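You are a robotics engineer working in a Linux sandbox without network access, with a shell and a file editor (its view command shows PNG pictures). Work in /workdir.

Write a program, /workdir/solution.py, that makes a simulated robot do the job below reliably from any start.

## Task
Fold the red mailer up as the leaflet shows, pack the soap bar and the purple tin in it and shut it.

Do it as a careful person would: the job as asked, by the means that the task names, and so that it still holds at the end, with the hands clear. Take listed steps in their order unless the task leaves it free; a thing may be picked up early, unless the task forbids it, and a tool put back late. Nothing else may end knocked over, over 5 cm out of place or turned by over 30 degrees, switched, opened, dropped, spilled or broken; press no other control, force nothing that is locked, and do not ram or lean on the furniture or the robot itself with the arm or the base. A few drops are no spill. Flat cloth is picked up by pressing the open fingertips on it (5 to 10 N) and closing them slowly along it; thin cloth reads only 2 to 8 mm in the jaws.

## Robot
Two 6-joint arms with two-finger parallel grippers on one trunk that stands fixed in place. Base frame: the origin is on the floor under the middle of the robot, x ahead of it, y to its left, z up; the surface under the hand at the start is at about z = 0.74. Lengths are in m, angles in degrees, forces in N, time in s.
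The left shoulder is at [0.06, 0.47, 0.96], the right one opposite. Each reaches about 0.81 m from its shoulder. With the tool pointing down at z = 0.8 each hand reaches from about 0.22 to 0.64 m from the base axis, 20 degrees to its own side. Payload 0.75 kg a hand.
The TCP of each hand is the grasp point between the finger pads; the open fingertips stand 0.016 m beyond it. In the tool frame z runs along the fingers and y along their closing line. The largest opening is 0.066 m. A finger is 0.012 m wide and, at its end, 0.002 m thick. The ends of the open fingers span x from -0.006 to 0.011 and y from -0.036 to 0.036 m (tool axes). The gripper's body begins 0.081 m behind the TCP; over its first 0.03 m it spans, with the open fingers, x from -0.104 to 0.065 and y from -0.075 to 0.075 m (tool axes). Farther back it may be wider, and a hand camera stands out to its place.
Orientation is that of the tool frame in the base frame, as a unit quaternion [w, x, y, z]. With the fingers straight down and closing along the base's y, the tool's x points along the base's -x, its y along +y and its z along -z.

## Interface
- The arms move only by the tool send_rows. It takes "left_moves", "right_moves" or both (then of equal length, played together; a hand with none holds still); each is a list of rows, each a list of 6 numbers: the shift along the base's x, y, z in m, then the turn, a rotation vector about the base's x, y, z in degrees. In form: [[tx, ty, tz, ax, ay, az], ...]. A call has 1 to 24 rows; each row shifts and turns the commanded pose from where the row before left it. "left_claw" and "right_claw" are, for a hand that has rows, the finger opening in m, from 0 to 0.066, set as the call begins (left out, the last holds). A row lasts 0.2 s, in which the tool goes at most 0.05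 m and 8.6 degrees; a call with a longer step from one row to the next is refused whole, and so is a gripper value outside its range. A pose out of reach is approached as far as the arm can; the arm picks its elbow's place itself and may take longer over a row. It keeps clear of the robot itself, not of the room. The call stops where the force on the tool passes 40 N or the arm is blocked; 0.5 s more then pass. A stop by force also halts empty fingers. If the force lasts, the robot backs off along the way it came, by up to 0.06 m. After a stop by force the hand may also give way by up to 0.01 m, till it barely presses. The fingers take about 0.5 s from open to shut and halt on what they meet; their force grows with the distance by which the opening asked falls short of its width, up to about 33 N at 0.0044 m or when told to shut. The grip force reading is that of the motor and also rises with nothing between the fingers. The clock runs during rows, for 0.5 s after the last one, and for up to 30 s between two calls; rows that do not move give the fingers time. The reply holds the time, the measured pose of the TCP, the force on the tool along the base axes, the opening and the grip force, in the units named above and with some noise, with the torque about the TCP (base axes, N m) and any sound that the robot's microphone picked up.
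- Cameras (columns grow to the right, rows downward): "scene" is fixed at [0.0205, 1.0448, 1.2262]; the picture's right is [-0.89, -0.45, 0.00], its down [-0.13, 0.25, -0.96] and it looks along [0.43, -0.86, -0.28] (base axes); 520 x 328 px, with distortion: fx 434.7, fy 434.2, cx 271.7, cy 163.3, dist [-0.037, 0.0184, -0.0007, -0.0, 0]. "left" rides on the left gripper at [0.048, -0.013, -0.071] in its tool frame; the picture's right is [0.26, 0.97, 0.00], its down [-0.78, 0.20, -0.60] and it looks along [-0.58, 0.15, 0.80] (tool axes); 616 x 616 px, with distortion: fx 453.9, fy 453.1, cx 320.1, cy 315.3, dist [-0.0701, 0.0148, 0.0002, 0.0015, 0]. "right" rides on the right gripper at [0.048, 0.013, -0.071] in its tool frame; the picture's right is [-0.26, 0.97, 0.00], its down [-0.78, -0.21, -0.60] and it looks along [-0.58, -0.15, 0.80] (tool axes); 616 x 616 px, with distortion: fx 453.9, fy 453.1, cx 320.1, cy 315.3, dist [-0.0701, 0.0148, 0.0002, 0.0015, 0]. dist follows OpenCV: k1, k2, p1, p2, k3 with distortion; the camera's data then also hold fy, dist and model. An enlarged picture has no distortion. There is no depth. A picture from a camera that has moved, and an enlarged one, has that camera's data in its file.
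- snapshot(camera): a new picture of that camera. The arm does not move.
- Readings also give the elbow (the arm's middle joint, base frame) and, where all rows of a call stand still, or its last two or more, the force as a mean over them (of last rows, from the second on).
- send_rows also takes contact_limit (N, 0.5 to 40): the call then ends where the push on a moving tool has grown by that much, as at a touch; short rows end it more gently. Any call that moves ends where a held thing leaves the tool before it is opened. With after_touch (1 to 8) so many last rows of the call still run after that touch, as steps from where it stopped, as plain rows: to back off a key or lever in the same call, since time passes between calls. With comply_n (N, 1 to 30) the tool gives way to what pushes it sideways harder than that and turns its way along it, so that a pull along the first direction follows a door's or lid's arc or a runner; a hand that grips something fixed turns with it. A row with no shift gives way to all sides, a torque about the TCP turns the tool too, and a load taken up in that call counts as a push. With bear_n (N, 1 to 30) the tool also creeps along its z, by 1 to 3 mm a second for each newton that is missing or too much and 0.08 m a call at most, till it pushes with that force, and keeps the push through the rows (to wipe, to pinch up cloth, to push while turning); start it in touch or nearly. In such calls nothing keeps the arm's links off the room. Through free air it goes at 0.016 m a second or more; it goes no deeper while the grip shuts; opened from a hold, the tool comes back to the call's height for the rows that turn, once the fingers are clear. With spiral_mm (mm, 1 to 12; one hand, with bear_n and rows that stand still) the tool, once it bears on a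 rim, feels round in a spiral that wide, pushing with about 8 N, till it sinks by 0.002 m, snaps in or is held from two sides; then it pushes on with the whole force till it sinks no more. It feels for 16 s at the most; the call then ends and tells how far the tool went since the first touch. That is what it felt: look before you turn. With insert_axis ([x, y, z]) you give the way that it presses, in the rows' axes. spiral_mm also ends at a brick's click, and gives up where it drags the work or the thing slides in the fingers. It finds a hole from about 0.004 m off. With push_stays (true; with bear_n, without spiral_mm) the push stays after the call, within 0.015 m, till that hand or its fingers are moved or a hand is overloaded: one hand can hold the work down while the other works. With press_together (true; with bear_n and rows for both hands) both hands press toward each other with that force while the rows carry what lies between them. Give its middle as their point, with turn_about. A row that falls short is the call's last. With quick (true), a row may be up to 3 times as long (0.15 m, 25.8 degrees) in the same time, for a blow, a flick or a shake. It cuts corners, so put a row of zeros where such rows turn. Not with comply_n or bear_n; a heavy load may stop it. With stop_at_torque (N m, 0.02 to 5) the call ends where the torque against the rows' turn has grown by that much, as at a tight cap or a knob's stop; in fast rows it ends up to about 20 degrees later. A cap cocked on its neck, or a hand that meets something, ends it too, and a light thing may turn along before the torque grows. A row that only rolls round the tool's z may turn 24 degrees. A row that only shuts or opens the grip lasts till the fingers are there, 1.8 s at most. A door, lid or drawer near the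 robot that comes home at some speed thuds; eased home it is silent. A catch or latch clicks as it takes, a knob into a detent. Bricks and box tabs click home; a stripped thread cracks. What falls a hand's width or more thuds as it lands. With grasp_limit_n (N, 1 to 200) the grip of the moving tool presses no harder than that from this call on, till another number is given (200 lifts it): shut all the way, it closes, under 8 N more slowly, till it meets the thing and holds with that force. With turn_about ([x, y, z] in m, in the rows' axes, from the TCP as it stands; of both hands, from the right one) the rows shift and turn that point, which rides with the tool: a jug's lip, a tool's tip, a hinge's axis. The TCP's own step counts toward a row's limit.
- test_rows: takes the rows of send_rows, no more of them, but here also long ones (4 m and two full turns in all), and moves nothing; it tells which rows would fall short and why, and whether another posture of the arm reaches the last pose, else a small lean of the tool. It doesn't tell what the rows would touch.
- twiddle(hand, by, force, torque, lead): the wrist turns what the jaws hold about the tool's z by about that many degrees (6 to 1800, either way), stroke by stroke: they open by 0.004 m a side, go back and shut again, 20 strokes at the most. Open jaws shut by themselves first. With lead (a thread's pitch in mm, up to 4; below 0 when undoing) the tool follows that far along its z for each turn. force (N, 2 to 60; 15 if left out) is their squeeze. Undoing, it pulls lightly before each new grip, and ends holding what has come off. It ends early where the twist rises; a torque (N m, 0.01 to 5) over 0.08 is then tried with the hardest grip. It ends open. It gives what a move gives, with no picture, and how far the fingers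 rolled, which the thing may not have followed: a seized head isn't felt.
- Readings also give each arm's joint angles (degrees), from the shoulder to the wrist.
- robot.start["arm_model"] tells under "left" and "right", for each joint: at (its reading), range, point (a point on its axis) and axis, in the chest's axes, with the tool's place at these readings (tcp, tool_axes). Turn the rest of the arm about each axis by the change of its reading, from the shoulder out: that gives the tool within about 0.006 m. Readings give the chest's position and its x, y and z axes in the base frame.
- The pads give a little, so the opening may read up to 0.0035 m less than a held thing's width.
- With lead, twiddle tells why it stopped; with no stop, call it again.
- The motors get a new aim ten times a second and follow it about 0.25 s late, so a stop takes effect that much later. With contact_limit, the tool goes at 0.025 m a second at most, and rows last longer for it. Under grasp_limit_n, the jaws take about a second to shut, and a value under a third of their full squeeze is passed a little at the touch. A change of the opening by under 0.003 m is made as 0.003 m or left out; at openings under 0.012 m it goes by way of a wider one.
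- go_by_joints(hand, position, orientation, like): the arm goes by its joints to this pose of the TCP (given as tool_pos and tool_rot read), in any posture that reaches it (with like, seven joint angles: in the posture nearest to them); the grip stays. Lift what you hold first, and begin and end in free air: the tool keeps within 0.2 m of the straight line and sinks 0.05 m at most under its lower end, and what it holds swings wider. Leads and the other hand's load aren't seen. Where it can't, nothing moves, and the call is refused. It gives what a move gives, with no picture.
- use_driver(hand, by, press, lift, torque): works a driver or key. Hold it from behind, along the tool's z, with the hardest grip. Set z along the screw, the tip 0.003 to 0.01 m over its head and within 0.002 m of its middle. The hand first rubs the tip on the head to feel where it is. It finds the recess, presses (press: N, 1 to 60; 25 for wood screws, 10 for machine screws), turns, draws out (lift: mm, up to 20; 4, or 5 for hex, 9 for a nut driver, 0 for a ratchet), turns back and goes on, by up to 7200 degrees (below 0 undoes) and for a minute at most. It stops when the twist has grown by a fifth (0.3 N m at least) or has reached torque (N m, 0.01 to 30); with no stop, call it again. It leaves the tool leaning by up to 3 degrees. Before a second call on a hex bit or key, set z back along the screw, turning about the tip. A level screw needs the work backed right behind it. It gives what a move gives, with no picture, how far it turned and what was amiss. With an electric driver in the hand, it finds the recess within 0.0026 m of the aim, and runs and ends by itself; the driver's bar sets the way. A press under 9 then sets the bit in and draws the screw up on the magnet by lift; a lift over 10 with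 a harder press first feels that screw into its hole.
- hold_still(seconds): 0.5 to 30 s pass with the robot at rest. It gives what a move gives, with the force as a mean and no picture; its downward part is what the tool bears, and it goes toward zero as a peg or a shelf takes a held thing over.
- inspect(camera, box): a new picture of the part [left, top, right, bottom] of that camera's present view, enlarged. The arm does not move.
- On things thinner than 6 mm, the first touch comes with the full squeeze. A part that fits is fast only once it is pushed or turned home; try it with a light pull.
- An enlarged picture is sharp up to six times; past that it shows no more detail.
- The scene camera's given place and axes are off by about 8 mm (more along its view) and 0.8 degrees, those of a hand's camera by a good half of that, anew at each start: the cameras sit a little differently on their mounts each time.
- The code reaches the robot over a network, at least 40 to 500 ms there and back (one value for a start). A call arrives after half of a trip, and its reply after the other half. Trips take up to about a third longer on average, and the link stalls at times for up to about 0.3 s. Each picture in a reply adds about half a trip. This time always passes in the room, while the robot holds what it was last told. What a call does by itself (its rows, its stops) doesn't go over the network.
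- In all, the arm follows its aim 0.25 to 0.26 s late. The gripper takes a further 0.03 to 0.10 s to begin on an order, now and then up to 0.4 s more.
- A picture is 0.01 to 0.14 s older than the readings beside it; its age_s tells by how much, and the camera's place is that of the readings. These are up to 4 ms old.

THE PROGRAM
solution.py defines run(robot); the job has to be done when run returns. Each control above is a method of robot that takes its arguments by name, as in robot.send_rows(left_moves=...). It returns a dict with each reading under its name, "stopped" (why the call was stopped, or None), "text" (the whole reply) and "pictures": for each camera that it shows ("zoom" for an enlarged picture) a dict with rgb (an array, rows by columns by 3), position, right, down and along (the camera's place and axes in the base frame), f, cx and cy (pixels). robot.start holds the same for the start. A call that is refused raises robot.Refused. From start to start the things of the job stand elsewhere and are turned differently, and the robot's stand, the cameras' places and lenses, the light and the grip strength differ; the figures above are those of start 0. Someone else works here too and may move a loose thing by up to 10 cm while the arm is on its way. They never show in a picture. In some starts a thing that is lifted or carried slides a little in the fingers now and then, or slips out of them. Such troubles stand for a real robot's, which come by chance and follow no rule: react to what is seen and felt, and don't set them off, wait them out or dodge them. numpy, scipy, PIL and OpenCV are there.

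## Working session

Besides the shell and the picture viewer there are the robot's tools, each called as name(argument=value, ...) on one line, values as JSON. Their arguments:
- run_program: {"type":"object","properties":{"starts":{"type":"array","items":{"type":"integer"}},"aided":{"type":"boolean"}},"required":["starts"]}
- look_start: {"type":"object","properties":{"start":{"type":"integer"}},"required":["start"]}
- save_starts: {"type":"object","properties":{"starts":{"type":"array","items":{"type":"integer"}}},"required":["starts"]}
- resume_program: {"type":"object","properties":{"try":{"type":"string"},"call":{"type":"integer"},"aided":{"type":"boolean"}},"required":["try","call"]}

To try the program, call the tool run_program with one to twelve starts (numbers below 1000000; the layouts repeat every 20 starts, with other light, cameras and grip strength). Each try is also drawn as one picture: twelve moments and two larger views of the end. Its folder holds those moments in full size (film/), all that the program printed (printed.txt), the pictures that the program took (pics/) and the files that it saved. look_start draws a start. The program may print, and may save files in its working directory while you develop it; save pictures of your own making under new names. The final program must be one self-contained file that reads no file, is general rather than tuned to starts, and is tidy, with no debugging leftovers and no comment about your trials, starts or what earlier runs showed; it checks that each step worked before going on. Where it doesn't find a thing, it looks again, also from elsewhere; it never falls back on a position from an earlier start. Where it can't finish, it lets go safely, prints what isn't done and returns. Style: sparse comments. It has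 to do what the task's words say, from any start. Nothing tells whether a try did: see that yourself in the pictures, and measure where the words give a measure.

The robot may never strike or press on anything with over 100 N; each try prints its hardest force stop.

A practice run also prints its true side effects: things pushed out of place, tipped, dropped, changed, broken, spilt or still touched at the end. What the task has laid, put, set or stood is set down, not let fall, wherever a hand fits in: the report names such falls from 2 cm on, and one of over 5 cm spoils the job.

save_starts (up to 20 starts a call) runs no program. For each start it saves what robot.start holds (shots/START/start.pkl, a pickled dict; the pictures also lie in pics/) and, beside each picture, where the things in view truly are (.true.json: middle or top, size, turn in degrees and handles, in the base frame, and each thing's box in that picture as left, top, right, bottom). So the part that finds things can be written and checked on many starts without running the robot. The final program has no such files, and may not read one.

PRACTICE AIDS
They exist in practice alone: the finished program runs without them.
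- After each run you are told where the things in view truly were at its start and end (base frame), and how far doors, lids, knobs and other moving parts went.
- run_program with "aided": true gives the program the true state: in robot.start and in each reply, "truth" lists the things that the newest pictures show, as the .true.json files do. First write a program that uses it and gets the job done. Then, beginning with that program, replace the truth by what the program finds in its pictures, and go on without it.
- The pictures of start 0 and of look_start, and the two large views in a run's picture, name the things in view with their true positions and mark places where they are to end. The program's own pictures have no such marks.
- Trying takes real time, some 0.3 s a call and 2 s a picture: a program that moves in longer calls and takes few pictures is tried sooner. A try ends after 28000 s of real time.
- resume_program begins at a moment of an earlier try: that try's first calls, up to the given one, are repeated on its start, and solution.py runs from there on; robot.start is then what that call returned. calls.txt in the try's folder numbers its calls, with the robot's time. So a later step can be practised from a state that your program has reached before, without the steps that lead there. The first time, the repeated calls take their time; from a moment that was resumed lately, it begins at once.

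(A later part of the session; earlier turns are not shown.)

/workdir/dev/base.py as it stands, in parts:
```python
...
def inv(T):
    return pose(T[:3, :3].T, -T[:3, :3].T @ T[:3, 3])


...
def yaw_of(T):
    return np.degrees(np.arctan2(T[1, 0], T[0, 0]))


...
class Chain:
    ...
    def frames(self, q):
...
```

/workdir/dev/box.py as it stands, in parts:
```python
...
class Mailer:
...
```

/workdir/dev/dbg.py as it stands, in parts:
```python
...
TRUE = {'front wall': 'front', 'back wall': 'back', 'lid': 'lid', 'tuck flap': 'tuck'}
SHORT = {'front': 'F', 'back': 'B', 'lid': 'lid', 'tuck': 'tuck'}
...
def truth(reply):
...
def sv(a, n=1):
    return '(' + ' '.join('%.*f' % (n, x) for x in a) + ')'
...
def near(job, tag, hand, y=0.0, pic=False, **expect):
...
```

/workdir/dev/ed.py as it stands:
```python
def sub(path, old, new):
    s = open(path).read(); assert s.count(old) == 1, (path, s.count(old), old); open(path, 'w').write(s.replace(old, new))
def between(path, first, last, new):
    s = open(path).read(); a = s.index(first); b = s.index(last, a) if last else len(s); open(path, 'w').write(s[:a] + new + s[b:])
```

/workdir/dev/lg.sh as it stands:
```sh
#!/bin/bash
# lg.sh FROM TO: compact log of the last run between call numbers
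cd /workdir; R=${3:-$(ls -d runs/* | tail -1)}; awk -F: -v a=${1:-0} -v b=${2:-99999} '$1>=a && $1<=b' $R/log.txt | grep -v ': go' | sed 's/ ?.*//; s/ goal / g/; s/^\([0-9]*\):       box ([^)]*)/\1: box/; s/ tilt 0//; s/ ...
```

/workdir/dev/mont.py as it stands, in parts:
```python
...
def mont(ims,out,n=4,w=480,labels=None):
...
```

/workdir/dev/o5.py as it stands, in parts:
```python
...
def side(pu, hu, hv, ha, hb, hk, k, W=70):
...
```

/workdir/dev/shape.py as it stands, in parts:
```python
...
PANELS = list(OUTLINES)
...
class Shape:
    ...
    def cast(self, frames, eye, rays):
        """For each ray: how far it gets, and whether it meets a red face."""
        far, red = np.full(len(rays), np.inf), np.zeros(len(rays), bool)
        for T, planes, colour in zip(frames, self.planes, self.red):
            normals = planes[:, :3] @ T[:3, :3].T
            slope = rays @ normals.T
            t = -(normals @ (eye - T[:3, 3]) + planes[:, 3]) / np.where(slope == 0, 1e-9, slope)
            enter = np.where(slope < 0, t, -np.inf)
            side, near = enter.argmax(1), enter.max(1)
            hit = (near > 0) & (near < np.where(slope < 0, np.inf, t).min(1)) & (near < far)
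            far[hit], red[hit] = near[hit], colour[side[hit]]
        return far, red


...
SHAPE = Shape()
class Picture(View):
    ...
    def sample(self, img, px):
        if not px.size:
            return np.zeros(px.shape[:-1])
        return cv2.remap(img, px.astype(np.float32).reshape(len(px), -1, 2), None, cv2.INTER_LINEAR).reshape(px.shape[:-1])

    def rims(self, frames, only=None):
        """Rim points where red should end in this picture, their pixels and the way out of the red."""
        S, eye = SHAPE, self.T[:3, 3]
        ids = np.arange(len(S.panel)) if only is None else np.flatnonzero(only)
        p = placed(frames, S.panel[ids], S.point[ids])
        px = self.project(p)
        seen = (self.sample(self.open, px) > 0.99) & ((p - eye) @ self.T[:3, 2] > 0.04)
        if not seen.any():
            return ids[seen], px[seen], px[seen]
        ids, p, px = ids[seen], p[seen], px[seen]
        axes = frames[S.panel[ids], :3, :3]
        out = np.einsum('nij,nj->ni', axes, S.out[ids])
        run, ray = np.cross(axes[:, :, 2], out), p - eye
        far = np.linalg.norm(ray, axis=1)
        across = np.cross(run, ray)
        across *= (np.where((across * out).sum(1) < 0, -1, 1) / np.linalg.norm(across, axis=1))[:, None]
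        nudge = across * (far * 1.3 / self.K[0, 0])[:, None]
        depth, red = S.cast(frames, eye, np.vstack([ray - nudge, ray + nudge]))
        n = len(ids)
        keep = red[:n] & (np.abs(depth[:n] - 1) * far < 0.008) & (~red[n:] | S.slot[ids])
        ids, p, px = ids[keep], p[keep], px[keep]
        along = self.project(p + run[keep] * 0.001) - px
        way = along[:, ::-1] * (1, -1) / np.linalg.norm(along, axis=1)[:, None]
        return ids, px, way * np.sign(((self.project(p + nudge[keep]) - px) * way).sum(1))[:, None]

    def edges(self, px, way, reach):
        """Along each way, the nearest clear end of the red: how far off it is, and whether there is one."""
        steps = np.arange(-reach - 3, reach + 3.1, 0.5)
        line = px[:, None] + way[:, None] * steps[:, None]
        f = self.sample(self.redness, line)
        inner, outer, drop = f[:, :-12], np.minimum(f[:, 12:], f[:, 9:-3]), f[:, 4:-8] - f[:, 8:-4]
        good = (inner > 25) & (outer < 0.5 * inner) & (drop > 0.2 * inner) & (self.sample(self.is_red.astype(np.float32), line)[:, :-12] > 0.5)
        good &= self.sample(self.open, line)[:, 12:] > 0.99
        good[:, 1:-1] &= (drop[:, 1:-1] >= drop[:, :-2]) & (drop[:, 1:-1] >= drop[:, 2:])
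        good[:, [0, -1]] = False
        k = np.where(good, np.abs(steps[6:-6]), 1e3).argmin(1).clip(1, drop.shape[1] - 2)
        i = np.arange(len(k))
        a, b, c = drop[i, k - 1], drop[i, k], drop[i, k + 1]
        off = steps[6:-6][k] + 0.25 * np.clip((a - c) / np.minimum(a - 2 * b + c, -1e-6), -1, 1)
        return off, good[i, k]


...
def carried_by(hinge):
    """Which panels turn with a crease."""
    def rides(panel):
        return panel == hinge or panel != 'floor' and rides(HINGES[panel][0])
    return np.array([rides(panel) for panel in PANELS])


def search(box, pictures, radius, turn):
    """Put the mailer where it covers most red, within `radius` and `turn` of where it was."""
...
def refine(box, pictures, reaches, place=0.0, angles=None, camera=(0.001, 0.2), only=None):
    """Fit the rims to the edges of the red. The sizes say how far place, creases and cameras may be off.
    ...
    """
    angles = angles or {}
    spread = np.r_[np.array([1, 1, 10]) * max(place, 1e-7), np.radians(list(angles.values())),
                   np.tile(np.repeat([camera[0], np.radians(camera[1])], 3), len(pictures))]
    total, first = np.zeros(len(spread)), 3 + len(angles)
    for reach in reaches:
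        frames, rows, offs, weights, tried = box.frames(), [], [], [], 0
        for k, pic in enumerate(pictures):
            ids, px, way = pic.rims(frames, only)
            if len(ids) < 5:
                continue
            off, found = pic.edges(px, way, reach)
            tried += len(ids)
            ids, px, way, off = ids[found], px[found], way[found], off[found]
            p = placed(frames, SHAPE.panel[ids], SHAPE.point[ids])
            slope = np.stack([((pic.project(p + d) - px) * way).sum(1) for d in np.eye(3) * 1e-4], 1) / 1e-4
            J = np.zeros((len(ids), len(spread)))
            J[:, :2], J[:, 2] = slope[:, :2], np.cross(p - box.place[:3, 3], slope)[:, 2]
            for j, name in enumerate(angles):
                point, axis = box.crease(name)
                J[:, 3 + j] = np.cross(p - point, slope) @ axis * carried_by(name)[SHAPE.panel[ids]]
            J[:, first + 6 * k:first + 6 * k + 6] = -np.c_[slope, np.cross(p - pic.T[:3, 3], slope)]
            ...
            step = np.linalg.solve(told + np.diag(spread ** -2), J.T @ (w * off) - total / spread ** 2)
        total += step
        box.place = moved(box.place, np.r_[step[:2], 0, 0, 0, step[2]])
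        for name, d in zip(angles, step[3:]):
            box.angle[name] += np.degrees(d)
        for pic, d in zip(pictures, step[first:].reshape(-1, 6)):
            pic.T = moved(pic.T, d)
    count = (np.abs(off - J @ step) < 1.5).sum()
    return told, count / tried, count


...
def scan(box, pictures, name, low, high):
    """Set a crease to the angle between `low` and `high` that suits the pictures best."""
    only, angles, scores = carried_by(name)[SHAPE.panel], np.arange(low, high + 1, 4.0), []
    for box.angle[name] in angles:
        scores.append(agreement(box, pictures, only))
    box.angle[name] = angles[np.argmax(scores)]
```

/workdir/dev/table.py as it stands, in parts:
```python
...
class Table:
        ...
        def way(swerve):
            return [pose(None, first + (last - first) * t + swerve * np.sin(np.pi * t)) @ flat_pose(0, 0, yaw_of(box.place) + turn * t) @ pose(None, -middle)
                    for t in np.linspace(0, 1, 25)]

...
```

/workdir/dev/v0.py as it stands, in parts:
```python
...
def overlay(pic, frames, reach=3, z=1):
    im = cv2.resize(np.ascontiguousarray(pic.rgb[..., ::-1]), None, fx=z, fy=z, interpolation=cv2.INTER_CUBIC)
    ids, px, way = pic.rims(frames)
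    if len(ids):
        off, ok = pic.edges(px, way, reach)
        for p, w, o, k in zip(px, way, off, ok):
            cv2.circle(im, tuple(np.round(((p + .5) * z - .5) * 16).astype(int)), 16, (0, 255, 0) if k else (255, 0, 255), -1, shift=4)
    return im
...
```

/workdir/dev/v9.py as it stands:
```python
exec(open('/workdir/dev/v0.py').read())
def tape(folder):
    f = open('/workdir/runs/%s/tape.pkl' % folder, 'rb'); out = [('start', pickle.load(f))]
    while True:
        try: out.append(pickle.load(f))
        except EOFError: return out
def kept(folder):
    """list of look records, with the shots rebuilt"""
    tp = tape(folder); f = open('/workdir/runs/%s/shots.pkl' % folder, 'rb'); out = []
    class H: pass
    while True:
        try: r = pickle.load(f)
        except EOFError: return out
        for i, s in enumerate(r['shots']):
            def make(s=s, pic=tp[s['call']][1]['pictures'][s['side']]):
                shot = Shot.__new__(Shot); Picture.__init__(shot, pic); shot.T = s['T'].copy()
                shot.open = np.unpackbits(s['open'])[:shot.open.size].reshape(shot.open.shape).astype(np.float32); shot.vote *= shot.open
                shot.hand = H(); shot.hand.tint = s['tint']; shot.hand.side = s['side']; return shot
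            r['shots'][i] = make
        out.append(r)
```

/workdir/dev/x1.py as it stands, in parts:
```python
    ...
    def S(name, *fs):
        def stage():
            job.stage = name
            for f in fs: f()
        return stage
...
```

```bash
cd /workdir && W=150 dev/lg.sh 0 194 runs/041_start1 | grep -B3 -A8 -m1 'hard'; W=150 dev/lg.sh 202 275 runs/052_start2 | tail -12
```

```text
172: at 130 r (11.6 -62.7 59.7) g(12 -62 60) F (5 3 -2) w0 box (-2 -2) -1.2 B=127 lid=2 lFe=-5 rFe=-5 rW=26 
174: at 136 r (11.1 -61.6 48.4) g(12 -62 49) F (-1 -2 3) w0 box (-2 -2) -1.2 B=134 lid=2 lFe=-5 rFe=-5 rW=26 
176: at 142 r (15.4 -60.3 41.6) g(15 -62 39) F (-3 -2 6) w0 box (-2 -2) -1.2 B=136 lid=2 lFe=-5 lBe=-2 rFe=-5 rW=26 
179: hard r (13.6 -60.6 38.3) g(12 -62 36) F (2 4 10) w0 box (-2 -2) -1.2 B=140 lid=2 lFe=-5 lBe=-6 rFe=-5 rBe=-6 rW=26 
181: hard r (12.1 -60.6 36.2) g(12 -62 36) F (3 4 13) w0 box (-2 -2) -1.2 B=143 lid=2 lFe=-5 lBe=-12 rFe=-5 rBe=-12 rW=26 
183: box -5.2 moved (-2 -2) -1.2 B=148 lFe=-5 lBe=-29 rFe=-5 rBe=-29 rW=23
184: back | l (-20 128 3) e(-3 1 -0) F(-6 7 27) w0.0 | r (79 -67 65) e(-2 -2 -3) F(1 0 1) w0.0 
185: box -5.5 moved (-2 -3) -1.5 B=88 lFe=-5 lBe=-12 rBe=-12 rW=23
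187: off | l (-20 128 3) e(-3 1 -0) F(-6 7 28) w0.0 | r (115 -126 100) e(1 1 -1) F(-0 0 -2) w0.0 
188: box -5.5 moved (-2 -3) -1.5 F=83 B=88 lFe=-5 lBe=-12 rBe=-12 rW=23
194: box -5.0 moved (-3 -2) -1.0 lFe=-5 rFe=-5 rBe=-12 rW=23
194: ==== checkpoint after stage 4
256: at 120 r (-35.4 -24.1 38.2) g(-35 -22 39) F (-2 4 3) w66 box (4 -2) 1.7 F=115 
258: at 135 r (-25.8 -24.1 32.8) g(-26 -22 33) F (-3 2 4) w66 box (4 -2) 1.7 F=129 
260: at 142 r (-22.8 -23.8 30.1) g(-22 -22 29) F (-2 1 6) w66 box (4 -2) 1.7 F=135 
262: hard r (-20.1 -23.6 27.5) g(-20 -22 26) F (-6 -5 11) w66 box (4 -2) 1.9 F=140 lFe=-9 rFe=-9 
264: hard r (-18.6 -23.3 25.6) g(-20 -22 26) F (-7 -1 13) w66 box (4 -2) 1.9 F=143 lFe=-18 rFe=-18 
266: box -7.1 moved (4 -2) 1.9 F=147 lFe=-28 rFe=-28
268: off | l (28 52 4) e(0 2 -0) F(-1 2 32) w0.0 | r (-17 -56 103) e(-1 -2 2) F(3 3 -1) w66.1 
269: box -7.1 moved (4 -2) 1.9 F=87 lFe=-13 rFe=-13
275: LOOK (0.372 -0.002) -7.1 moved (3.3 -1.0) 1.9 F=87 lFe=-13 rFe=-13
275: ==== checkpoint after stage 2
  File "solution.py", line 1795, in stage
    for f in fs: f()
```

```bash
cd /workdir && W=170 dev/lg.sh 316 462 runs/052_start2 | sed 's/ lFe=-13//; s/ rW=2[5-7]//'
```

```text
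316: LOOK (0.375 -0.004) -6.5 moved (3.2 -1.2) 0.6 F=87 rFe=-13 rW=30
316: ==== checkpoint after stage 3
319: in place? share 0.72 n 260 off 1.0
327: in place? share 0.75 n 225 off 1.0
330: beside | l (-16 11 1) e(-2 3 -0) F(-6 9 26) w0.0 | r (171 -110 34) e(1 1 1) F(-5 -1 1) w66.1 
331: box -6.5 moved (2 -3) 0.0 F=84 rFe=-13 rW=30
333: under r (171.7 -100.2 6.1) g(170 -101 6) F (-5 -2 2) w66 box (2 -3) 0.1 F=84 rFe=-13 rW=30 
337: pinched r (168.0 -92.5 29.2) g(167 -94 31) F (7 3 -3) w2 box (3 -3) 0.4 F=84 B=7 lid=2 rFe=-13 rW=38 
339: at 25 r (155.3 -95.2 58.2) g(154 -94 61) F (5 4 -5) w2 box (3 -3) -0.2 F=84 B=22 lid=5 rFe=-13 rW=36 
341: at 50 r (121.2 -97.7 94.5) g(121 -96 97) F (4 1 -4) w2 box (3 -4) -0.2 F=84 B=49 lid=4 rFe=-13 rW=28 
343: at 75 r (74.2 -98.9 113.3) g(77 -97 116) F (5 2 -7) w2 box (3 -4) -0.2 F=84 B=77 rFe=-13 rW=23 
345: at 97 r (32.9 -100.5 112.8) g(33 -97 116) F (5 2 -3) w2 box (2 -5) -0.6 F=83 B=98 rFe=-13 rW=19 
347: box -7.1 moved (2 -5) -0.6 F=83 B=98 rFe=-13 rW=19
348: back | l (-16 9 1) e(-2 1 -0) F(-3 3 22) w0.0 | r (112 -100 100) e(2 -4 -3) F(-4 -5 2) w1.9 
349: box -7.1 moved (3 -5) -0.6 F=83 B=55 lid=2 rFe=-13
351: off | l (-16 8 1) e(-2 0 -0) F(-5 6 24) w0.0 | r (100 -139 127) e(1 1 2) F(3 1 -2) w25.1 
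352: box -7.1 moved (3 -5) -0.6 F=83 B=52 rFe=-13
359: LOOK (0.377 -0.009) -7.2 moved (2.5 -4.9) -0.7 rFe=-13
359: ==== checkpoint after stage 4
363: in place? share 0.47 n 169 off 1.9
370: in place? share 0.44 n 150 off 1.3
375: beside | l (-18 130 5) e(-1 3 -0) F(-8 12 31) w0.0 | r (109 -68 48) e(-0 -0 0) F(3 2 -3) w0.0 
376: box -7.0 moved (0 -0) 0.2 B=52
378: at 75 r (76.6 -65.9 69.7) g(78 -65 70) F (-0 -2 -2) w0 box (1 -1) -0.1 tilt 2 B=75 lO=2 rW=29 
380: at 100 r (46.3 -62.7 71.4) g(47 -62 73) F (1 -1 -2) w0 box (-0 -1) -0.1 B=98 rW=29 
382: at 118 r (24.0 -62.6 67.1) g(25 -62 68) F (6 3 0) w0 box (-0 -1) -0.1 B=116 lid=2 rW=29 
384: at 130 r (13.6 -62.5 60.9) g(12 -62 60) F (7 3 0) w0 box (-0 -1) -0.1 B=126 lid=2 rFe=-13 rW=29 
386: at 136 r (12.3 -62.2 50.1) g(13 -62 49) F (-0 -1 3) w0 box (-0 -1) -0.1 B=133 lid=2 rFe=-13 rW=29 
388: at 142 r (14.8 -60.9 42.3) g(15 -62 39) F (-1 -3 8) w0 box (-0 -1) -0.1 B=137 lid=2 lBe=-3 rBe=-2 rW=29 
390: hard r (14.4 -60.8 38.5) g(12 -62 36) F (3 -0 12) w0 box (-0 -1) -0.1 B=141 lid=2 lBe=-8 rBe=-8 rW=29 
392: hard r (13.4 -60.9 35.9) g(12 -62 36) F (3 2 14) w0 box (-0 -1) -0.1 B=144 lid=2 lBe=-15 rBe=-15 rW=29 
394: box -7.5 moved (-0 -2) -0.2 B=149 lBe=-31 rBe=-31
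395: back | l (-18 129 4) e(-1 2 -0) F(-6 7 28) w0.0 | r (79 -67 67) e(-2 -2 -1) F(1 0 1) w0.0 
396: box -8.0 moved (-1 -2) -0.8 B=89 lBe=-14 rBe=-14
398: off | l (-18 129 4) e(-1 2 -0) F(-5 9 29) w0.0 | r (110 -129 102) e(-4 -2 1) F(-0 -0 -1) w0.0 
399: box -7.9 moved (-1 -2) -0.6 F=83 B=89 lBe=-14 rBe=-14
406: LOOK (0.375 -0.010) -8.2 moved (-1.9 -0.9) -1.0 rFe=-13 rBe=-14
406: ==== checkpoint after stage 5
409: in place? share 0.50 n 177 off 1.5
417: in place? share 0.51 n 178 off 1.2
420: beside | l (-2 120 2) e(-2 2 -0) F(-9 10 28) w0.0 | r (90 -122 22) e(-1 1 0) F(-3 -2 2) w0.0 
421: box -8.0 moved (1 -1) 0.2 B=88 lBe=-14 rBe=-14
423: at 45 r (41.4 -117.6 24.5) g(37 -116 25) F (5 1 -3) w0 box (1 -1) -0.0 lBe=-14 rFe=-13 rBe=30 
425: at 90 r (23.7 -86.4 35.5) g(25 -90 34) F (2 1 -3) w0 box (1 -1) -0.2 B=85 lBe=-14 rFe=-13 rBe=98 
427: at 120 r (25.4 -70.2 35.9) g(28 -70 35) F (-3 -3 2) w0 box (1 -1) -0.1 B=78 lBe=-14 rFe=-13 rBe=122 
429: at 140 r (32.8 -58.1 32.6) g(35 -59 33) F (-2 -2 2) w0 box (1 -1) 0.2 B=75 lBe=-14 rFe=-13 rBe=141 
431: at 152 r (37.6 -52.4 30.8) g(40 -54 31) F (-2 -2 2) w0 box (2 -1) 0.2 B=74 lBe=-14 rFe=-13 rBe=151 
433: box -8.0 moved (2 -1) 0.2 B=74 lBe=-14 rFe=-13 rBe=153
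436: off | l (-1 120 2) e(-1 2 0) F(-8 9 30) w0.0 | r (32 -182 85) e(2 1 1) F(2 2 -3) w0.0 
437: box -8.1 moved (2 -1) 0.2 F=83 lBe=-14 rBe=90
439: beside | l (-1 119 2) e(-1 1 0) F(-8 8 29) w0.0 | r (-91 -124 22) e(-0 -1 1) F(-2 -2 3) w0.0 
440: box -8.0 moved (2 -2) 0.2 F=83 lBe=-14 rFe=-13 rBe=90
442: at 45 r (-40.2 -115.6 24.6) g(-37 -116 25) F (-5 -3 2) w0 box (3 -2) 0.2 F=97 lBe=-14 rFe=28 rBe=90 
444: at 90 r (-26.8 -90.5 33.0) g(-25 -90 34) F (-4 -4 3) w0 box (16 -1) 5.7 F=108 lBe=-14 rFe=15 rBe=90 rO=-3 
446: at 120 r (-28.3 -68.5 34.9) g(-28 -70 35) F (-4 -4 4) w0 box (16 -1) 5.7 F=112 lBe=-14 rFe=11 rBe=90 rO=-3 
448: at 140 r (-34.6 -57.6 33.3) g(-35 -59 33) F (-3 -2 2) w0 box (16 -1) 5.6 F=110 B=74 lBe=-14 rFe=11 rBe=90 rO=-2 
450: at 152 r (-40.8 -52.0 32.4) g(-40 -54 31) F (-3 -4 2) w0 box (16 -1) 5.6 F=106 B=74 lBe=-14 rFe=11 rBe=90 
452: box -2.5 moved (16 -1) 5.8 F=107 B=74 lBe=-14 rFe=10 rBe=90
455: off | l (2 119 2) e(2 1 0) F(-4 6 25) w0.0 | r (-22 -176 94) e(-2 -1 0) F(2 1 -2) w0.0 
456: box -2.5 moved (17 -1) 5.8 F=87 B=74 lBe=-14 rFe=12
462: LOOK (0.391 -0.011) -2.2 moved (15.8 0.5) 6.0 lBe=-14 rFe=12 rBe=90
462: ==== checkpoint after stage 6
  File "solution.py", line 1795, in stage
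    for f in fs: f()
```

```bash
cd /workdir
cat >> dev/shape.py <<'EOF'


def track(box, pictures, loose):
    """Bring the model up to date; `loose` gives the range of each crease that may have moved far."""
    sure = ~np.any([carried_by(name) for name in loose] + [np.zeros(len(PANELS), bool)], 0)[SHAPE.panel]
    refine(box, pictures, (30, 20, 12, 8, 5), place=0.01, only=sure)
    for name, (low, high) in loose.items():
        scan(box, pictures, name, low, high)
    give = {name: 8 if name in loose else 3 for name, angle in box.angle.items() if name in loose or abs(angle) > 3}
    return refine(box, pictures, (10, 7, 5, 4, 3), place=0.003, angles=give)
EOF
cat > /tmp/a.py <<'EOF'
exec(open('/workdir/dev/v9.py').read())
LONG={v:k for k,v in SHORT.items()}
E=lambda *n:{LONG[k]:(-40,110) for k in n}
cases={2:[(274,dict(F=85),E('F','lFe','rFe')),(315,dict(F=85,lFe=-13,rFe=-13,rW=25),E('rW')),(358,dict(F=85,lFe=-13,rFe=-13,rW=25,B=51),E('B','rW')),(405,dict(F=83,lFe=-13,rFe=-13,rW=25,B=85),E('B','lBe','rBe')),
 (461,dict(F=70,lFe=-13,rFe=88,rW=25,B=70,lBe=-14,rBe=88),E('F','B','rFe','rBe')),(521,dict(F=70,lFe=88,rFe=12,rW=25,B=70,lBe=88,rBe=90),E('F','B','lFe','lBe'))],
 0:[(193,dict(F=85),E('F','lFe','rFe')),(275,dict(F=90,lFe=-33,rFe=-33,rW=25,B=51),E('B','rW')),(321,dict(F=90,lFe=-33,rFe=-33,rW=25,B=85),E('B','lBe','rBe')),(377,dict(F=70,lFe=-33,rFe=88,rW=25,B=70,lBe=-18,rBe=88),E('F','B','rFe','rBe'))]}
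ims=[]
for st,cs in cases.items():
    K={r['n']:r for r in kept('052_start%d'%st)}
    for n,prior,loose in cs:
        r=K[n]; B,A,m,T=truth(r); B=r['G']@B
        for use in ((0,1),(0,),(1,)):
            shots=[r['shots'][i]() for i in use]
            box=Mailer(r['place']); box.angle.update({LONG[k]:v for k,v in prior.items()})
            t=time.time(); told,share,count=track(box,shots,loose); d=inv(B)@box.place
            print(st,n,use,'%.2f %d %.1fs'%(share,count,time.time()-t),sv(d[:2,3]*1000),'%.1f'%yaw_of(d),' '.join('%s=%.0f%s'%(v,box.angle[k],'/%.0f'%A[k] if k in A else '') for k,v in SHORT.items() if abs(box.angle[k])>.5))
            if len(use)==2 and n in(405,521,377): ims+=[overlay(s,box.frames()) for s in shots]
mont(ims,'pics/a.png',3,520)
EOF
python3 /tmp/a.py
```

```text
2 274 (0, 1) 0.77 518 0.8s (-1.1 0.1) 0.2 F=86/87 lFe=-12/-13 rFe=-11/-13
2 274 (0,) 0.64 240 0.4s (-0.6 -0.1) 0.2 F=99/87 lFe=-1/-13 rFe=-13/-13
2 274 (1,) 0.72 246 0.4s (-0.6 0.4) 0.0 F=90/87 lFe=31/-13 rFe=-13/-13
2 315 (0, 1) 0.76 528 0.4s (-1.7 0.1) 0.1 F=86/87 lFe=-13/-13 rFe=-11/-13 rW=30/30
2 315 (0,) 0.78 258 0.2s (-1.2 0.1) 0.1 F=86/87 lFe=-13/-13 rFe=-11/-13 rW=31/30
2 315 (1,) 0.74 269 0.2s (-1.2 0.3) -0.0 F=85/87 lFe=-13/-13 rFe=-13/-13 rW=30/30
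2 358 (0, 1) 0.86 676 0.8s (-1.9 0.7) 0.4 F=84 B=53 lFe=-13/-13 rFe=-12/-13 rW=26/27
2 358 (0,) 0.84 343 0.4s (-1.6 1.5) 0.5 F=84 B=53 lFe=-13/-13 rFe=-11/-13 rW=26/27
2 358 (1,) 0.86 334 0.4s (-1.4 0.1) 0.3 F=84 B=52 lFe=-13/-13 rFe=-12/-13 rW=26/27
2 405 (0, 1) 0.78 576 1.0s (-1.1 0.5) 0.3 F=83 B=89 lFe=-13/-13 lBe=-14 rFe=-13/-13 rBe=-14/-14 rW=24/26
2 405 (0,) 0.77 275 0.5s (-1.5 0.7) 0.3 F=83 B=88 lFe=-13/-13 lBe=-14 rFe=-13/-13 rBe=-12/-14 rW=24/26
2 405 (1,) 0.82 306 0.5s (-0.6 0.1) 0.3 F=83 B=89 lFe=-13/-13 lBe=-20 rFe=-13/-13 rBe=-14/-14 rW=25/26
2 461 (0, 1) 0.83 634 1.2s (-2.1 0.7) 0.0 F=87 B=74 lFe=-12/-13 lBe=-14/-14 rFe=12/12 rBe=89/90 rW=25/26
2 461 (0,) 0.84 274 0.6s (-2.3 1.1) 0.0 F=88 B=75 lFe=-13/-13 lBe=-14/-14 rFe=30/12 rBe=95/90 rW=26/26
2 461 (1,) 0.85 381 0.6s (-2.0 0.3) 0.0 F=87 B=74 lFe=-12/-13 lBe=-17/-14 rFe=12/12 rBe=89/90 rW=25/26
2 521 (0, 1) 0.81 575 1.2s (-2.4 0.7) -0.2 F=75 B=73 lFe=40/93 lBe=90/91 rFe=12/12 rBe=90/90 rW=25/26
2 521 (0,) 0.82 289 0.6s (-2.4 1.3) -0.2 F=75 B=73 lFe=71/93 lBe=90/91 rFe=12/12 rBe=92/90 rW=25/26
2 521 (1,) 0.86 295 0.6s (-2.0 0.2) -0.3 F=74 B=73 lFe=46/93 lBe=93/91 rFe=11/12 rBe=90/90 rW=25/26
0 193 (0, 1) 0.75 508 0.7s (-0.3 -0.4) -0.1 F=93 lFe=-32/-33 rFe=-32/-33
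0 193 (0,) 0.79 266 0.4s (0.3 0.2) -0.1 F=93 lFe=-32/-33 rFe=17/-33
0 193 (1,) 0.69 234 0.4s (-1.2 -0.8) -0.0 F=72 lFe=-3/-33 rFe=8/-33
0 275 (0, 1) 0.85 645 0.8s (-1.0 -0.1) 0.4 F=89 B=50 lFe=-33/-33 rFe=-33/-33 rW=26/27
0 275 (0,) 0.88 337 0.4s (-0.6 0.5) 0.5 F=89 B=50 lFe=-33/-33 rFe=-33/-33 rW=27/27
0 275 (1,) 0.82 308 0.4s (-1.1 -0.6) 0.4 F=89 B=50 lFe=-33/-33 rFe=-32/-33 rW=26/27
0 321 (0, 1) 0.81 555 1.0s (-0.7 -0.1) 0.4 F=90 B=90 lFe=-34/-33 lBe=-17/-18 rFe=-33/-33 rBe=-17/-18 rW=26/25
0 321 (0,) 0.85 285 0.5s (-0.7 0.2) 0.4 F=90 B=89 lFe=-34/-33 lBe=-17/-18 rFe=-33/-33 rBe=-20/-18 rW=25/25
0 321 (1,) 0.80 287 0.5s (-0.7 -0.7) 0.5 F=90 B=90 lFe=-33/-33 lBe=-16/-18 rFe=-33/-33 rBe=-17/-18 rW=25/25
0 377 (0, 1) 0.16 115 1.2s (-22.8 6.0) -11.1 F=87 B=70 lFe=-33/-33 lBe=-16/-18 rFe=14/-70 rBe=4 rW=26/25
0 377 (0,) 0.13 49 0.6s (-42.7 17.5) -20.5 F=108 B=61 lFe=-33/-33 lBe=-18/-18 rFe=20/-70 rBe=33 rW=25/25
0 377 (1,) 0.08 30 0.6s (-29.6 2.0) -13.2 F=92 B=68 lFe=-33/-33 lBe=-18/-18 rBe=-15 rW=24/25
```

View /workdir/pics/a.png

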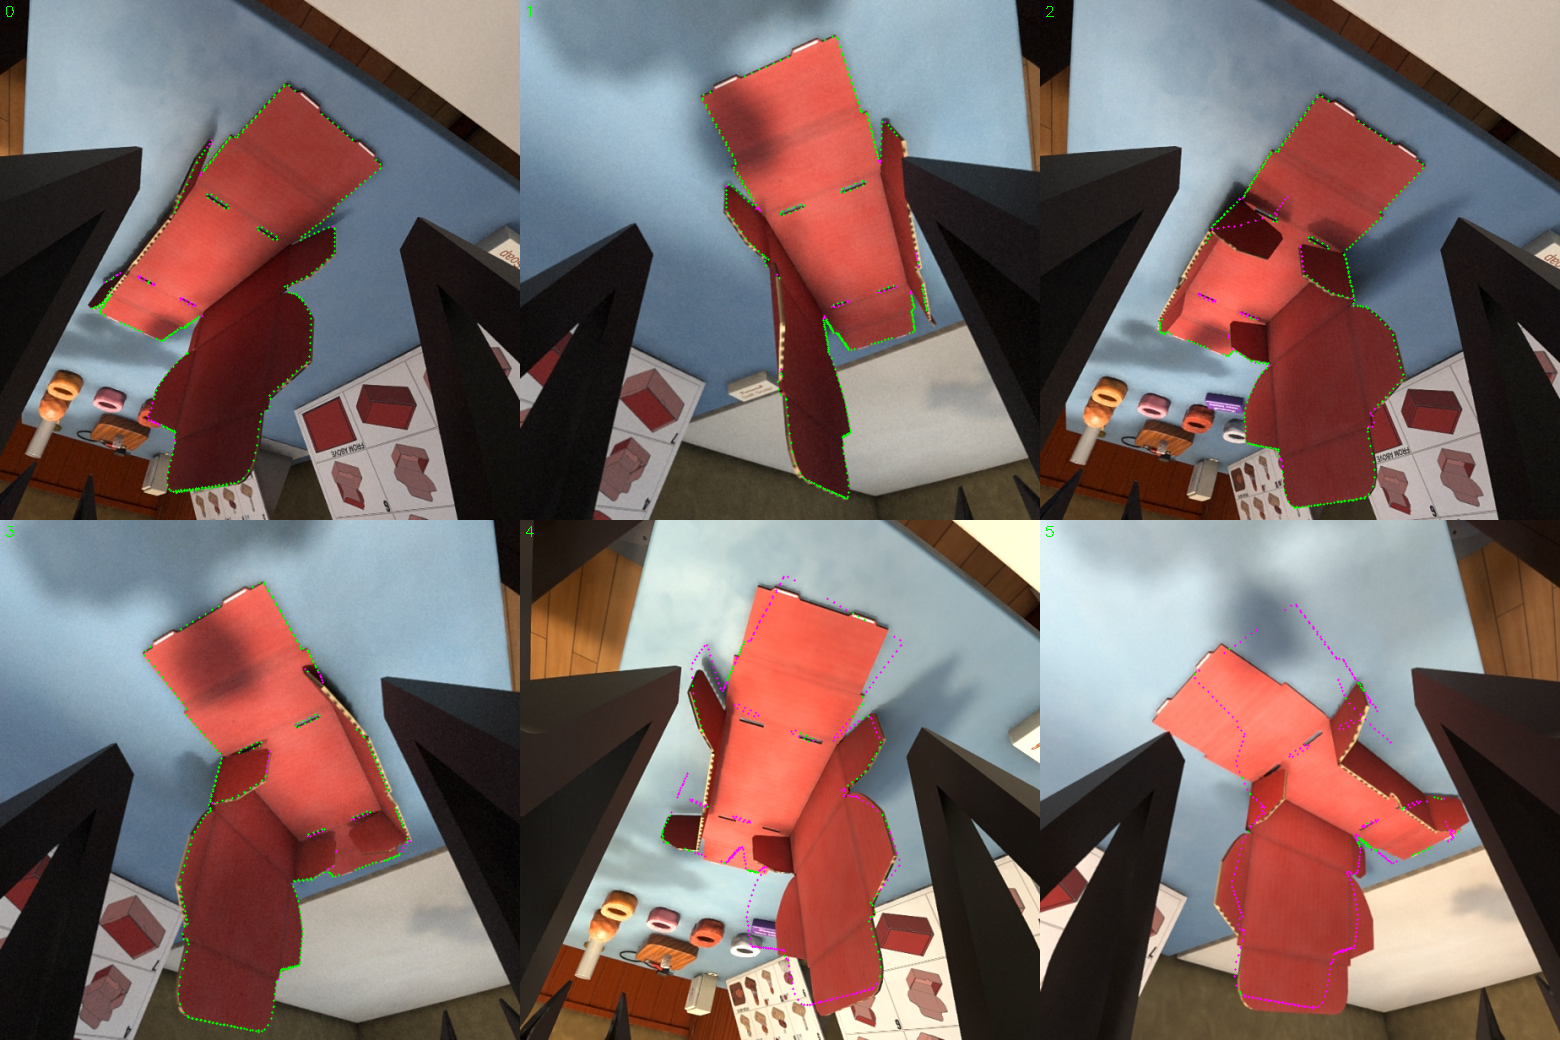

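```bash
cd /workdir && python3 - <<'EOF'
exec(open('dev/ed.py').read())
P='dev/shape.py'
sub(P, '''        """For each ray: how far it gets, and whether it meets a red face."""
        far, red = np.full(len(rays), np.inf), np.zeros(len(rays), bool)
''', '''        """For each ray: how far it gets, whether it meets a red face, and that face's normal."""
        far, red, facing = np.full(len(rays), np.inf), np.zeros(len(rays), bool), np.zeros((len(rays), 3))
''')
sub(P, """            far[hit], red[hit] = near[hit], colour[side[hit]]
        return far, red
""", """            far[hit], red[hit], facing[hit] = near[hit], colour[side[hit]], normals[side[hit]]
        return far, red, facing
""")
sub(P, '''        """Rim points where red should end in this picture, their pixels and the way out of the red."""''', '''        """Rim points of red faces in this picture, their pixels, the way out, and whether another red face lies beyond."""''')
sub(P, "            return ids[seen], px[seen], px[seen]\n", "            return ids[seen], px[seen], px[seen], seen[seen]\n")
between(P, "        depth, red = S.cast(", "        ids, p, px = ids[keep]", """        depth, red, facing = S.cast(frames, eye, np.vstack([ray - nudge, ray + nudge]))
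        n = len(ids)
        backed = red[n:] & ~S.slot[ids]
        step = ((facing[:n] * facing[n:]).sum(1) < 0.8) & (depth[n:] * far > far + 0.006)
        keep = red[:n] & (np.abs(depth[:n] - 1) * far < 0.008) & (step | ~backed)
""")
sub(P, "* way).sum(1))[:, None]\n\n    def edges", "* way).sum(1))[:, None], backed[keep]\n\n    def edges")
between(P, "    def edges(self", "        good &= self.sample(self.open", '''    def edges(self, px, way, backed, reach):
        """Along each way, the nearest clear end of the red or step in it: how far off it is, and whether there is one."""
        steps = np.arange(-reach - 3, reach + 3.1, 0.5)
        line = px[:, None] + way[:, None] * steps[:, None]
        f, red = self.sample(self.redness, line), self.sample(self.is_red.astype(np.float32), line) > 0.5
        inner, outer, drop = f[:, :-12], np.minimum(f[:, 12:], f[:, 9:-3]), f[:, 4:-8] - f[:, 8:-4]
        good = (inner > 25) & (outer < 0.5 * inner) & (drop > 0.2 * inner) & red[:, :-12]
        rise = np.abs(f[:, 12:] - inner) / (f[:, 12:] + inner + 20)
        drop[backed] = np.abs(drop[backed])
        good[backed] = (red[:, :-12] & red[:, 12:] & (rise > 0.12) & (drop > 0.45 * np.abs(f[:, 12:] - inner)))[backed]
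''')
sub(P, """            ids, px, way = pic.rims(frames, only)
            if len(ids) < 5:
                continue
            off, found = pic.edges(px, way, reach)
            tried += len(ids)
""", """            ids, px, way, backed = pic.rims(frames, only)
            if len(ids) < 5:
                continue
            off, found = pic.edges(px, way, backed, reach)
            tried += (found | ~backed).sum()
""")
sub(P, """        ids, px, way = pic.rims(frames, only)
        if len(ids):
            off, found = pic.edges(px, way, 4)
            total += 30 * (found * (1.3 - (off / 5) ** 2) - 0.3).sum()
""", """        ids, px, way, backed = pic.rims(frames, only)
        if len(ids):
            off, found = pic.edges(px, way, backed, 4)
            total += 30 * (found * (1.3 - (off / 5) ** 2) - np.where(backed, 0.2, 0.3)).sum()
""")
sub(P, "    return told, count / tried, count", "    return told, count / max(tried, 1), count")
between(P, "def track(", None, '''def track(box, pictures, loose):
    """Bring the model up to date; `loose` gives the range of each crease that may have moved far. Returns how well it fits."""
    sure = ~np.any([carried_by(name) for name in loose] + [np.zeros(len(PANELS), bool)], 0)[SHAPE.panel]
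    place, angles, eyes, fits = box.place, dict(box.angle), [pic.T for pic in pictures], []
    for radius, turn in ((0, 0), (0.05, 30), (0.125, 60)):
        box.place = place
        box.angle.update(angles)
        for pic, eye in zip(pictures, eyes):
            pic.T = eye
        if radius:
            search(box, pictures, radius, turn)
        refine(box, pictures, (30, 20, 12, 8, 5), place=0.01, only=sure)
        for name, (low, high) in loose.items():
            scan(box, pictures, name, low, high)
        give = {name: 8 if name in loose else 3 for name, angle in box.angle.items() if name in loose or abs(angle) > 3}
        fits.append((refine(box, pictures, (10, 7, 5, 4, 3), place=0.003, angles=give)[1], box.place, dict(box.angle)))
        if fits[-1][0] > 0.55:
            break
    share, box.place, angles = max(fits, key=lambda fit: fit[0])
    box.angle.update(angles)
    return share
''')
sub('dev/v0.py', "ids, px, way = pic.rims(frames)", "ids, px, way, backed = pic.rims(frames)")
sub('dev/v0.py', "pic.edges(px, way, reach)", "pic.edges(px, way, backed, reach)")
sub('dev/v0.py', "for p, w, o, k in zip(px, way, off, ok):", "for p, w, b, k in zip(px, way, backed, ok):")
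sub('dev/v0.py', "(0, 255, 0) if k else (255, 0, 255)", "((0, 255, 255) if k else (255, 0, 0)) if b else (0, 255, 0) if k else (255, 0, 255)")
sub('/tmp/a.py', "told,share,count=track(box,shots,loose)", "share=track(box,shots,loose); count=0")
sub('/tmp/a.py', "E=lambda *n:{LONG[k]:(-40,110) for k in n}", "E=lambda *n:{LONG[k]:(30,105) if k in 'FB' else (-72,110) for k in n}")
sub('/tmp/a.py', "(274,dict(F=85)", "(274,dict(F=85,lFe=-8,rFe=-8)")
sub('/tmp/a.py', "(193,dict(F=85)", "(193,dict(F=85,lFe=-8,rFe=-8)")
EOF
python3 /tmp/a.py | grep -E '^(2 (274|461|521)|0 (193|377))'
```

```text
2 274 (0, 1) 0.77 0 0.7s (-1.1 0.1) 0.1 F=87/87 lFe=-5/-13 rFe=-11/-13
2 274 (0,) 0.69 0 0.4s (-1.3 -0.0) 0.2 F=84/87 lFe=21/-13 rFe=-3/-13
2 274 (1,) 0.72 0 0.3s (-0.6 0.4) 0.0 F=91/87 lFe=28/-13 rFe=-13/-13
2 461 (0, 1) 0.83 0 0.8s (-2.1 0.6) 0.1 F=87 B=74 lFe=-12/-13 lBe=-14/-14 rFe=12/12 rBe=89/90 rW=25/26
2 461 (0,) 0.84 0 0.5s (-2.4 1.1) 0.0 F=88 B=75 lFe=-13/-13 lBe=-14/-14 rFe=11/12 rBe=89/90 rW=26/26
2 461 (1,) 0.84 0 0.5s (-2.1 0.3) 0.1 F=87 B=74 lFe=-12/-13 lBe=-17/-14 rFe=12/12 rBe=89/90 rW=25/26
2 521 (0, 1) 0.84 0 0.9s (-2.4 0.7) -0.2 F=74 B=73 lFe=95/93 lBe=90/91 rFe=11/12 rBe=90/90 rW=25/26
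2 521 (0,) 0.83 0 0.5s (-2.5 1.4) -0.2 F=75 B=73 lFe=96/93 lBe=90/91 rFe=11/12 rBe=90/90 rW=25/26
2 521 (1,) 0.86 0 0.4s (-1.8 0.2) -0.3 F=74 B=73 lFe=48/93 lBe=91/91 rFe=11/12 rBe=90/90 rW=25/26
0 193 (0, 1) 0.76 0 0.6s (-0.3 -0.4) -0.1 F=93 lFe=-32/-33 rFe=-32/-33
0 193 (0,) 0.79 0 0.3s (0.3 0.2) -0.1 F=93 lFe=-32/-33 rFe=16/-33
0 193 (1,) 0.71 0 0.3s (-1.2 -0.8) -0.0 F=92 lFe=-23/-33
0 377 (0, 1) 0.82 0 1.7s (-0.8 0.3) -0.3 F=92 B=76 lFe=-31/-33 lBe=-19/-18 rFe=-68/-70 rBe=90 rW=25/25
0 377 (0,) 0.75 0 0.9s (-0.4 0.3) -0.3 F=93 B=76 lFe=-32/-33 lBe=-17/-18 rFe=-65/-70 rBe=88 rW=25/25
0 377 (1,) 0.85 0 0.9s (-1.0 0.2) -0.1 F=91 B=77 lFe=-32/-33 lBe=-19/-18 rFe=-69/-70 rBe=91 rW=25/25
```

```bash
cd /workdir && cat > /tmp/b.py <<'EOF'
exec(open('/workdir/dev/v9.py').read())
tp=tape('052_start0')
for n in list(range(172,182))+[192,193,194]:
    name,r=tp[n]; T=r.get('truth',[])
    print(n,name,list(r.get('pictures',{})),len(T),[(t['name'][11:],t['now']) for t in T if t['name']=='red mailer front wall'], r['time'])
print([t['name'] for t in tp[194][1]['truth']]);print([t['name'] for t in tp[193][1]['truth']])
EOF
python3 /tmp/b.py
```

```text
172 send_rows [] 16 [('front wall', 90.8)] 208.0Traceback (most recent call last):
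  File "/tmp/b.py", line 5, in <module>
    print(n,name,list(r.get('pictures',{})),len(T),[(t['name'][11:],t['now']) for t in T if t['name']=='red mailer front wall'], r['time'])
                                                                                                                                 ~^^^^^^^^
KeyError: 'time'
```

```bash
cd /workdir && cat > /tmp/b.py <<'EOF'
exec(open('/workdir/dev/v9.py').read())
tp=tape('052_start0')
for n in list(range(128,141))+list(range(186,199)):
    name,r=tp[n]; T=r.get('truth',[])
    print(n,name,list(r.get('pictures',{})),len(T),' '.join(SHORT[TRUE[t['name'][11:]]] if t['name'][11:] in TRUE else t['name'][-4:] for t in T))
EOF
python3 /tmp/b.py
```

```text
128 send_rows [] 16 iler  bar side  tin lBe lO B lT lI lFe lW F lid rBe rO rW
129 send_rows [] 16 iler  bar side  tin lBe lO B lT lI lFe lW F lid rBe rO rW
130 send_rows [] 16 iler  bar side  tin lBe lO B lT lI lFe lW F lid rBe rO rW
131 snapshot ['right'] 16 iler  bar side  tin lBe lO B lT lI lFe lW F lid rBe rO rW
132 snapshot ['scene'] 16 iler  bar side  tin lBe lO B lT lI lFe lW F lid rBe rO rW
133 send_rows [] 16 iler  bar side  tin lBe lO B F lT lFe lI lW lid rFe rBe rO
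134 send_rows [] 16 iler  bar side  tin F lBe lO B lFe lT lI lW rFe lid rO rBe
135 send_rows [] 16 iler  bar side  tin F lBe lO B lFe lT lI lW rFe lid rO rBe
136 send_rows [] 16 iler  bar side  tin F lBe lO B lFe lT lI lW rFe lid rO rBe
137 send_rows [] 16 iler  bar side  tin F lBe lO B lFe lT lI lW rFe lid rO rBe
138 snapshot ['scene'] 16 iler  bar side  tin F lBe lO B lFe lT lI lW rFe lid rO rBe
139 send_rows [] 16 iler  bar side  tin F lBe lO B lFe lT lI lW rFe lid rO rBe
140 send_rows [] 16 iler  bar side  tin F lBe lO B lFe lT lI lW rFe lid rO rBe
186 send_rows [] 16 iler  bar side  tin F lBe lO B rFe lT rO lFe lI rT lW rBe
187 send_rows [] 16 iler  bar side  tin lBe lO B lT F rFe lFe lI rO lW lid rT
188 snapshot ['scene'] 16 iler  bar side  tin lBe lO B lT F rFe lFe lI rO lW lid rT
189 send_rows [] 16 iler  bar side  tin lBe lO B lT F rFe lFe lI rO lW lid rT
190 send_rows [] 16 iler  bar side  tin lBe rFe F lO lT lW rO B lI rT lFe lid
191 send_rows [] 16 iler  bar side  tin rI lI lFe rT lT rFe rO lO rBe lBe rW slab
192 snapshot ['left'] 16 iler  bar side  tin rI lI lFe rT lT rFe rO lO rBe lBe rW slab
193 snapshot ['right'] 16 iler  bar side  tin rI lI lFe rT lT rFe rO lO rBe lBe rW slab
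194 snapshot ['scene'] 16 iler  bar side  tin rI lI lFe rT lT rFe rO lO rBe lBe rW slab
195 send_rows [] 16 iler  bar side  tin lW lBe lid B tuck lO lT lI rW rI lFe F
196 snapshot ['right'] 16 iler  bar side  tin lW lBe lid B tuck lO lT lI rW rI lFe F
197 snapshot ['scene'] 16 iler  bar side  tin lW lBe lid B tuck lO lT lI rW rI lFe F
198 send_rows [] 16 iler  bar side  tin lW lid B tuck lBe rW lO rBe lT lI F rI
```

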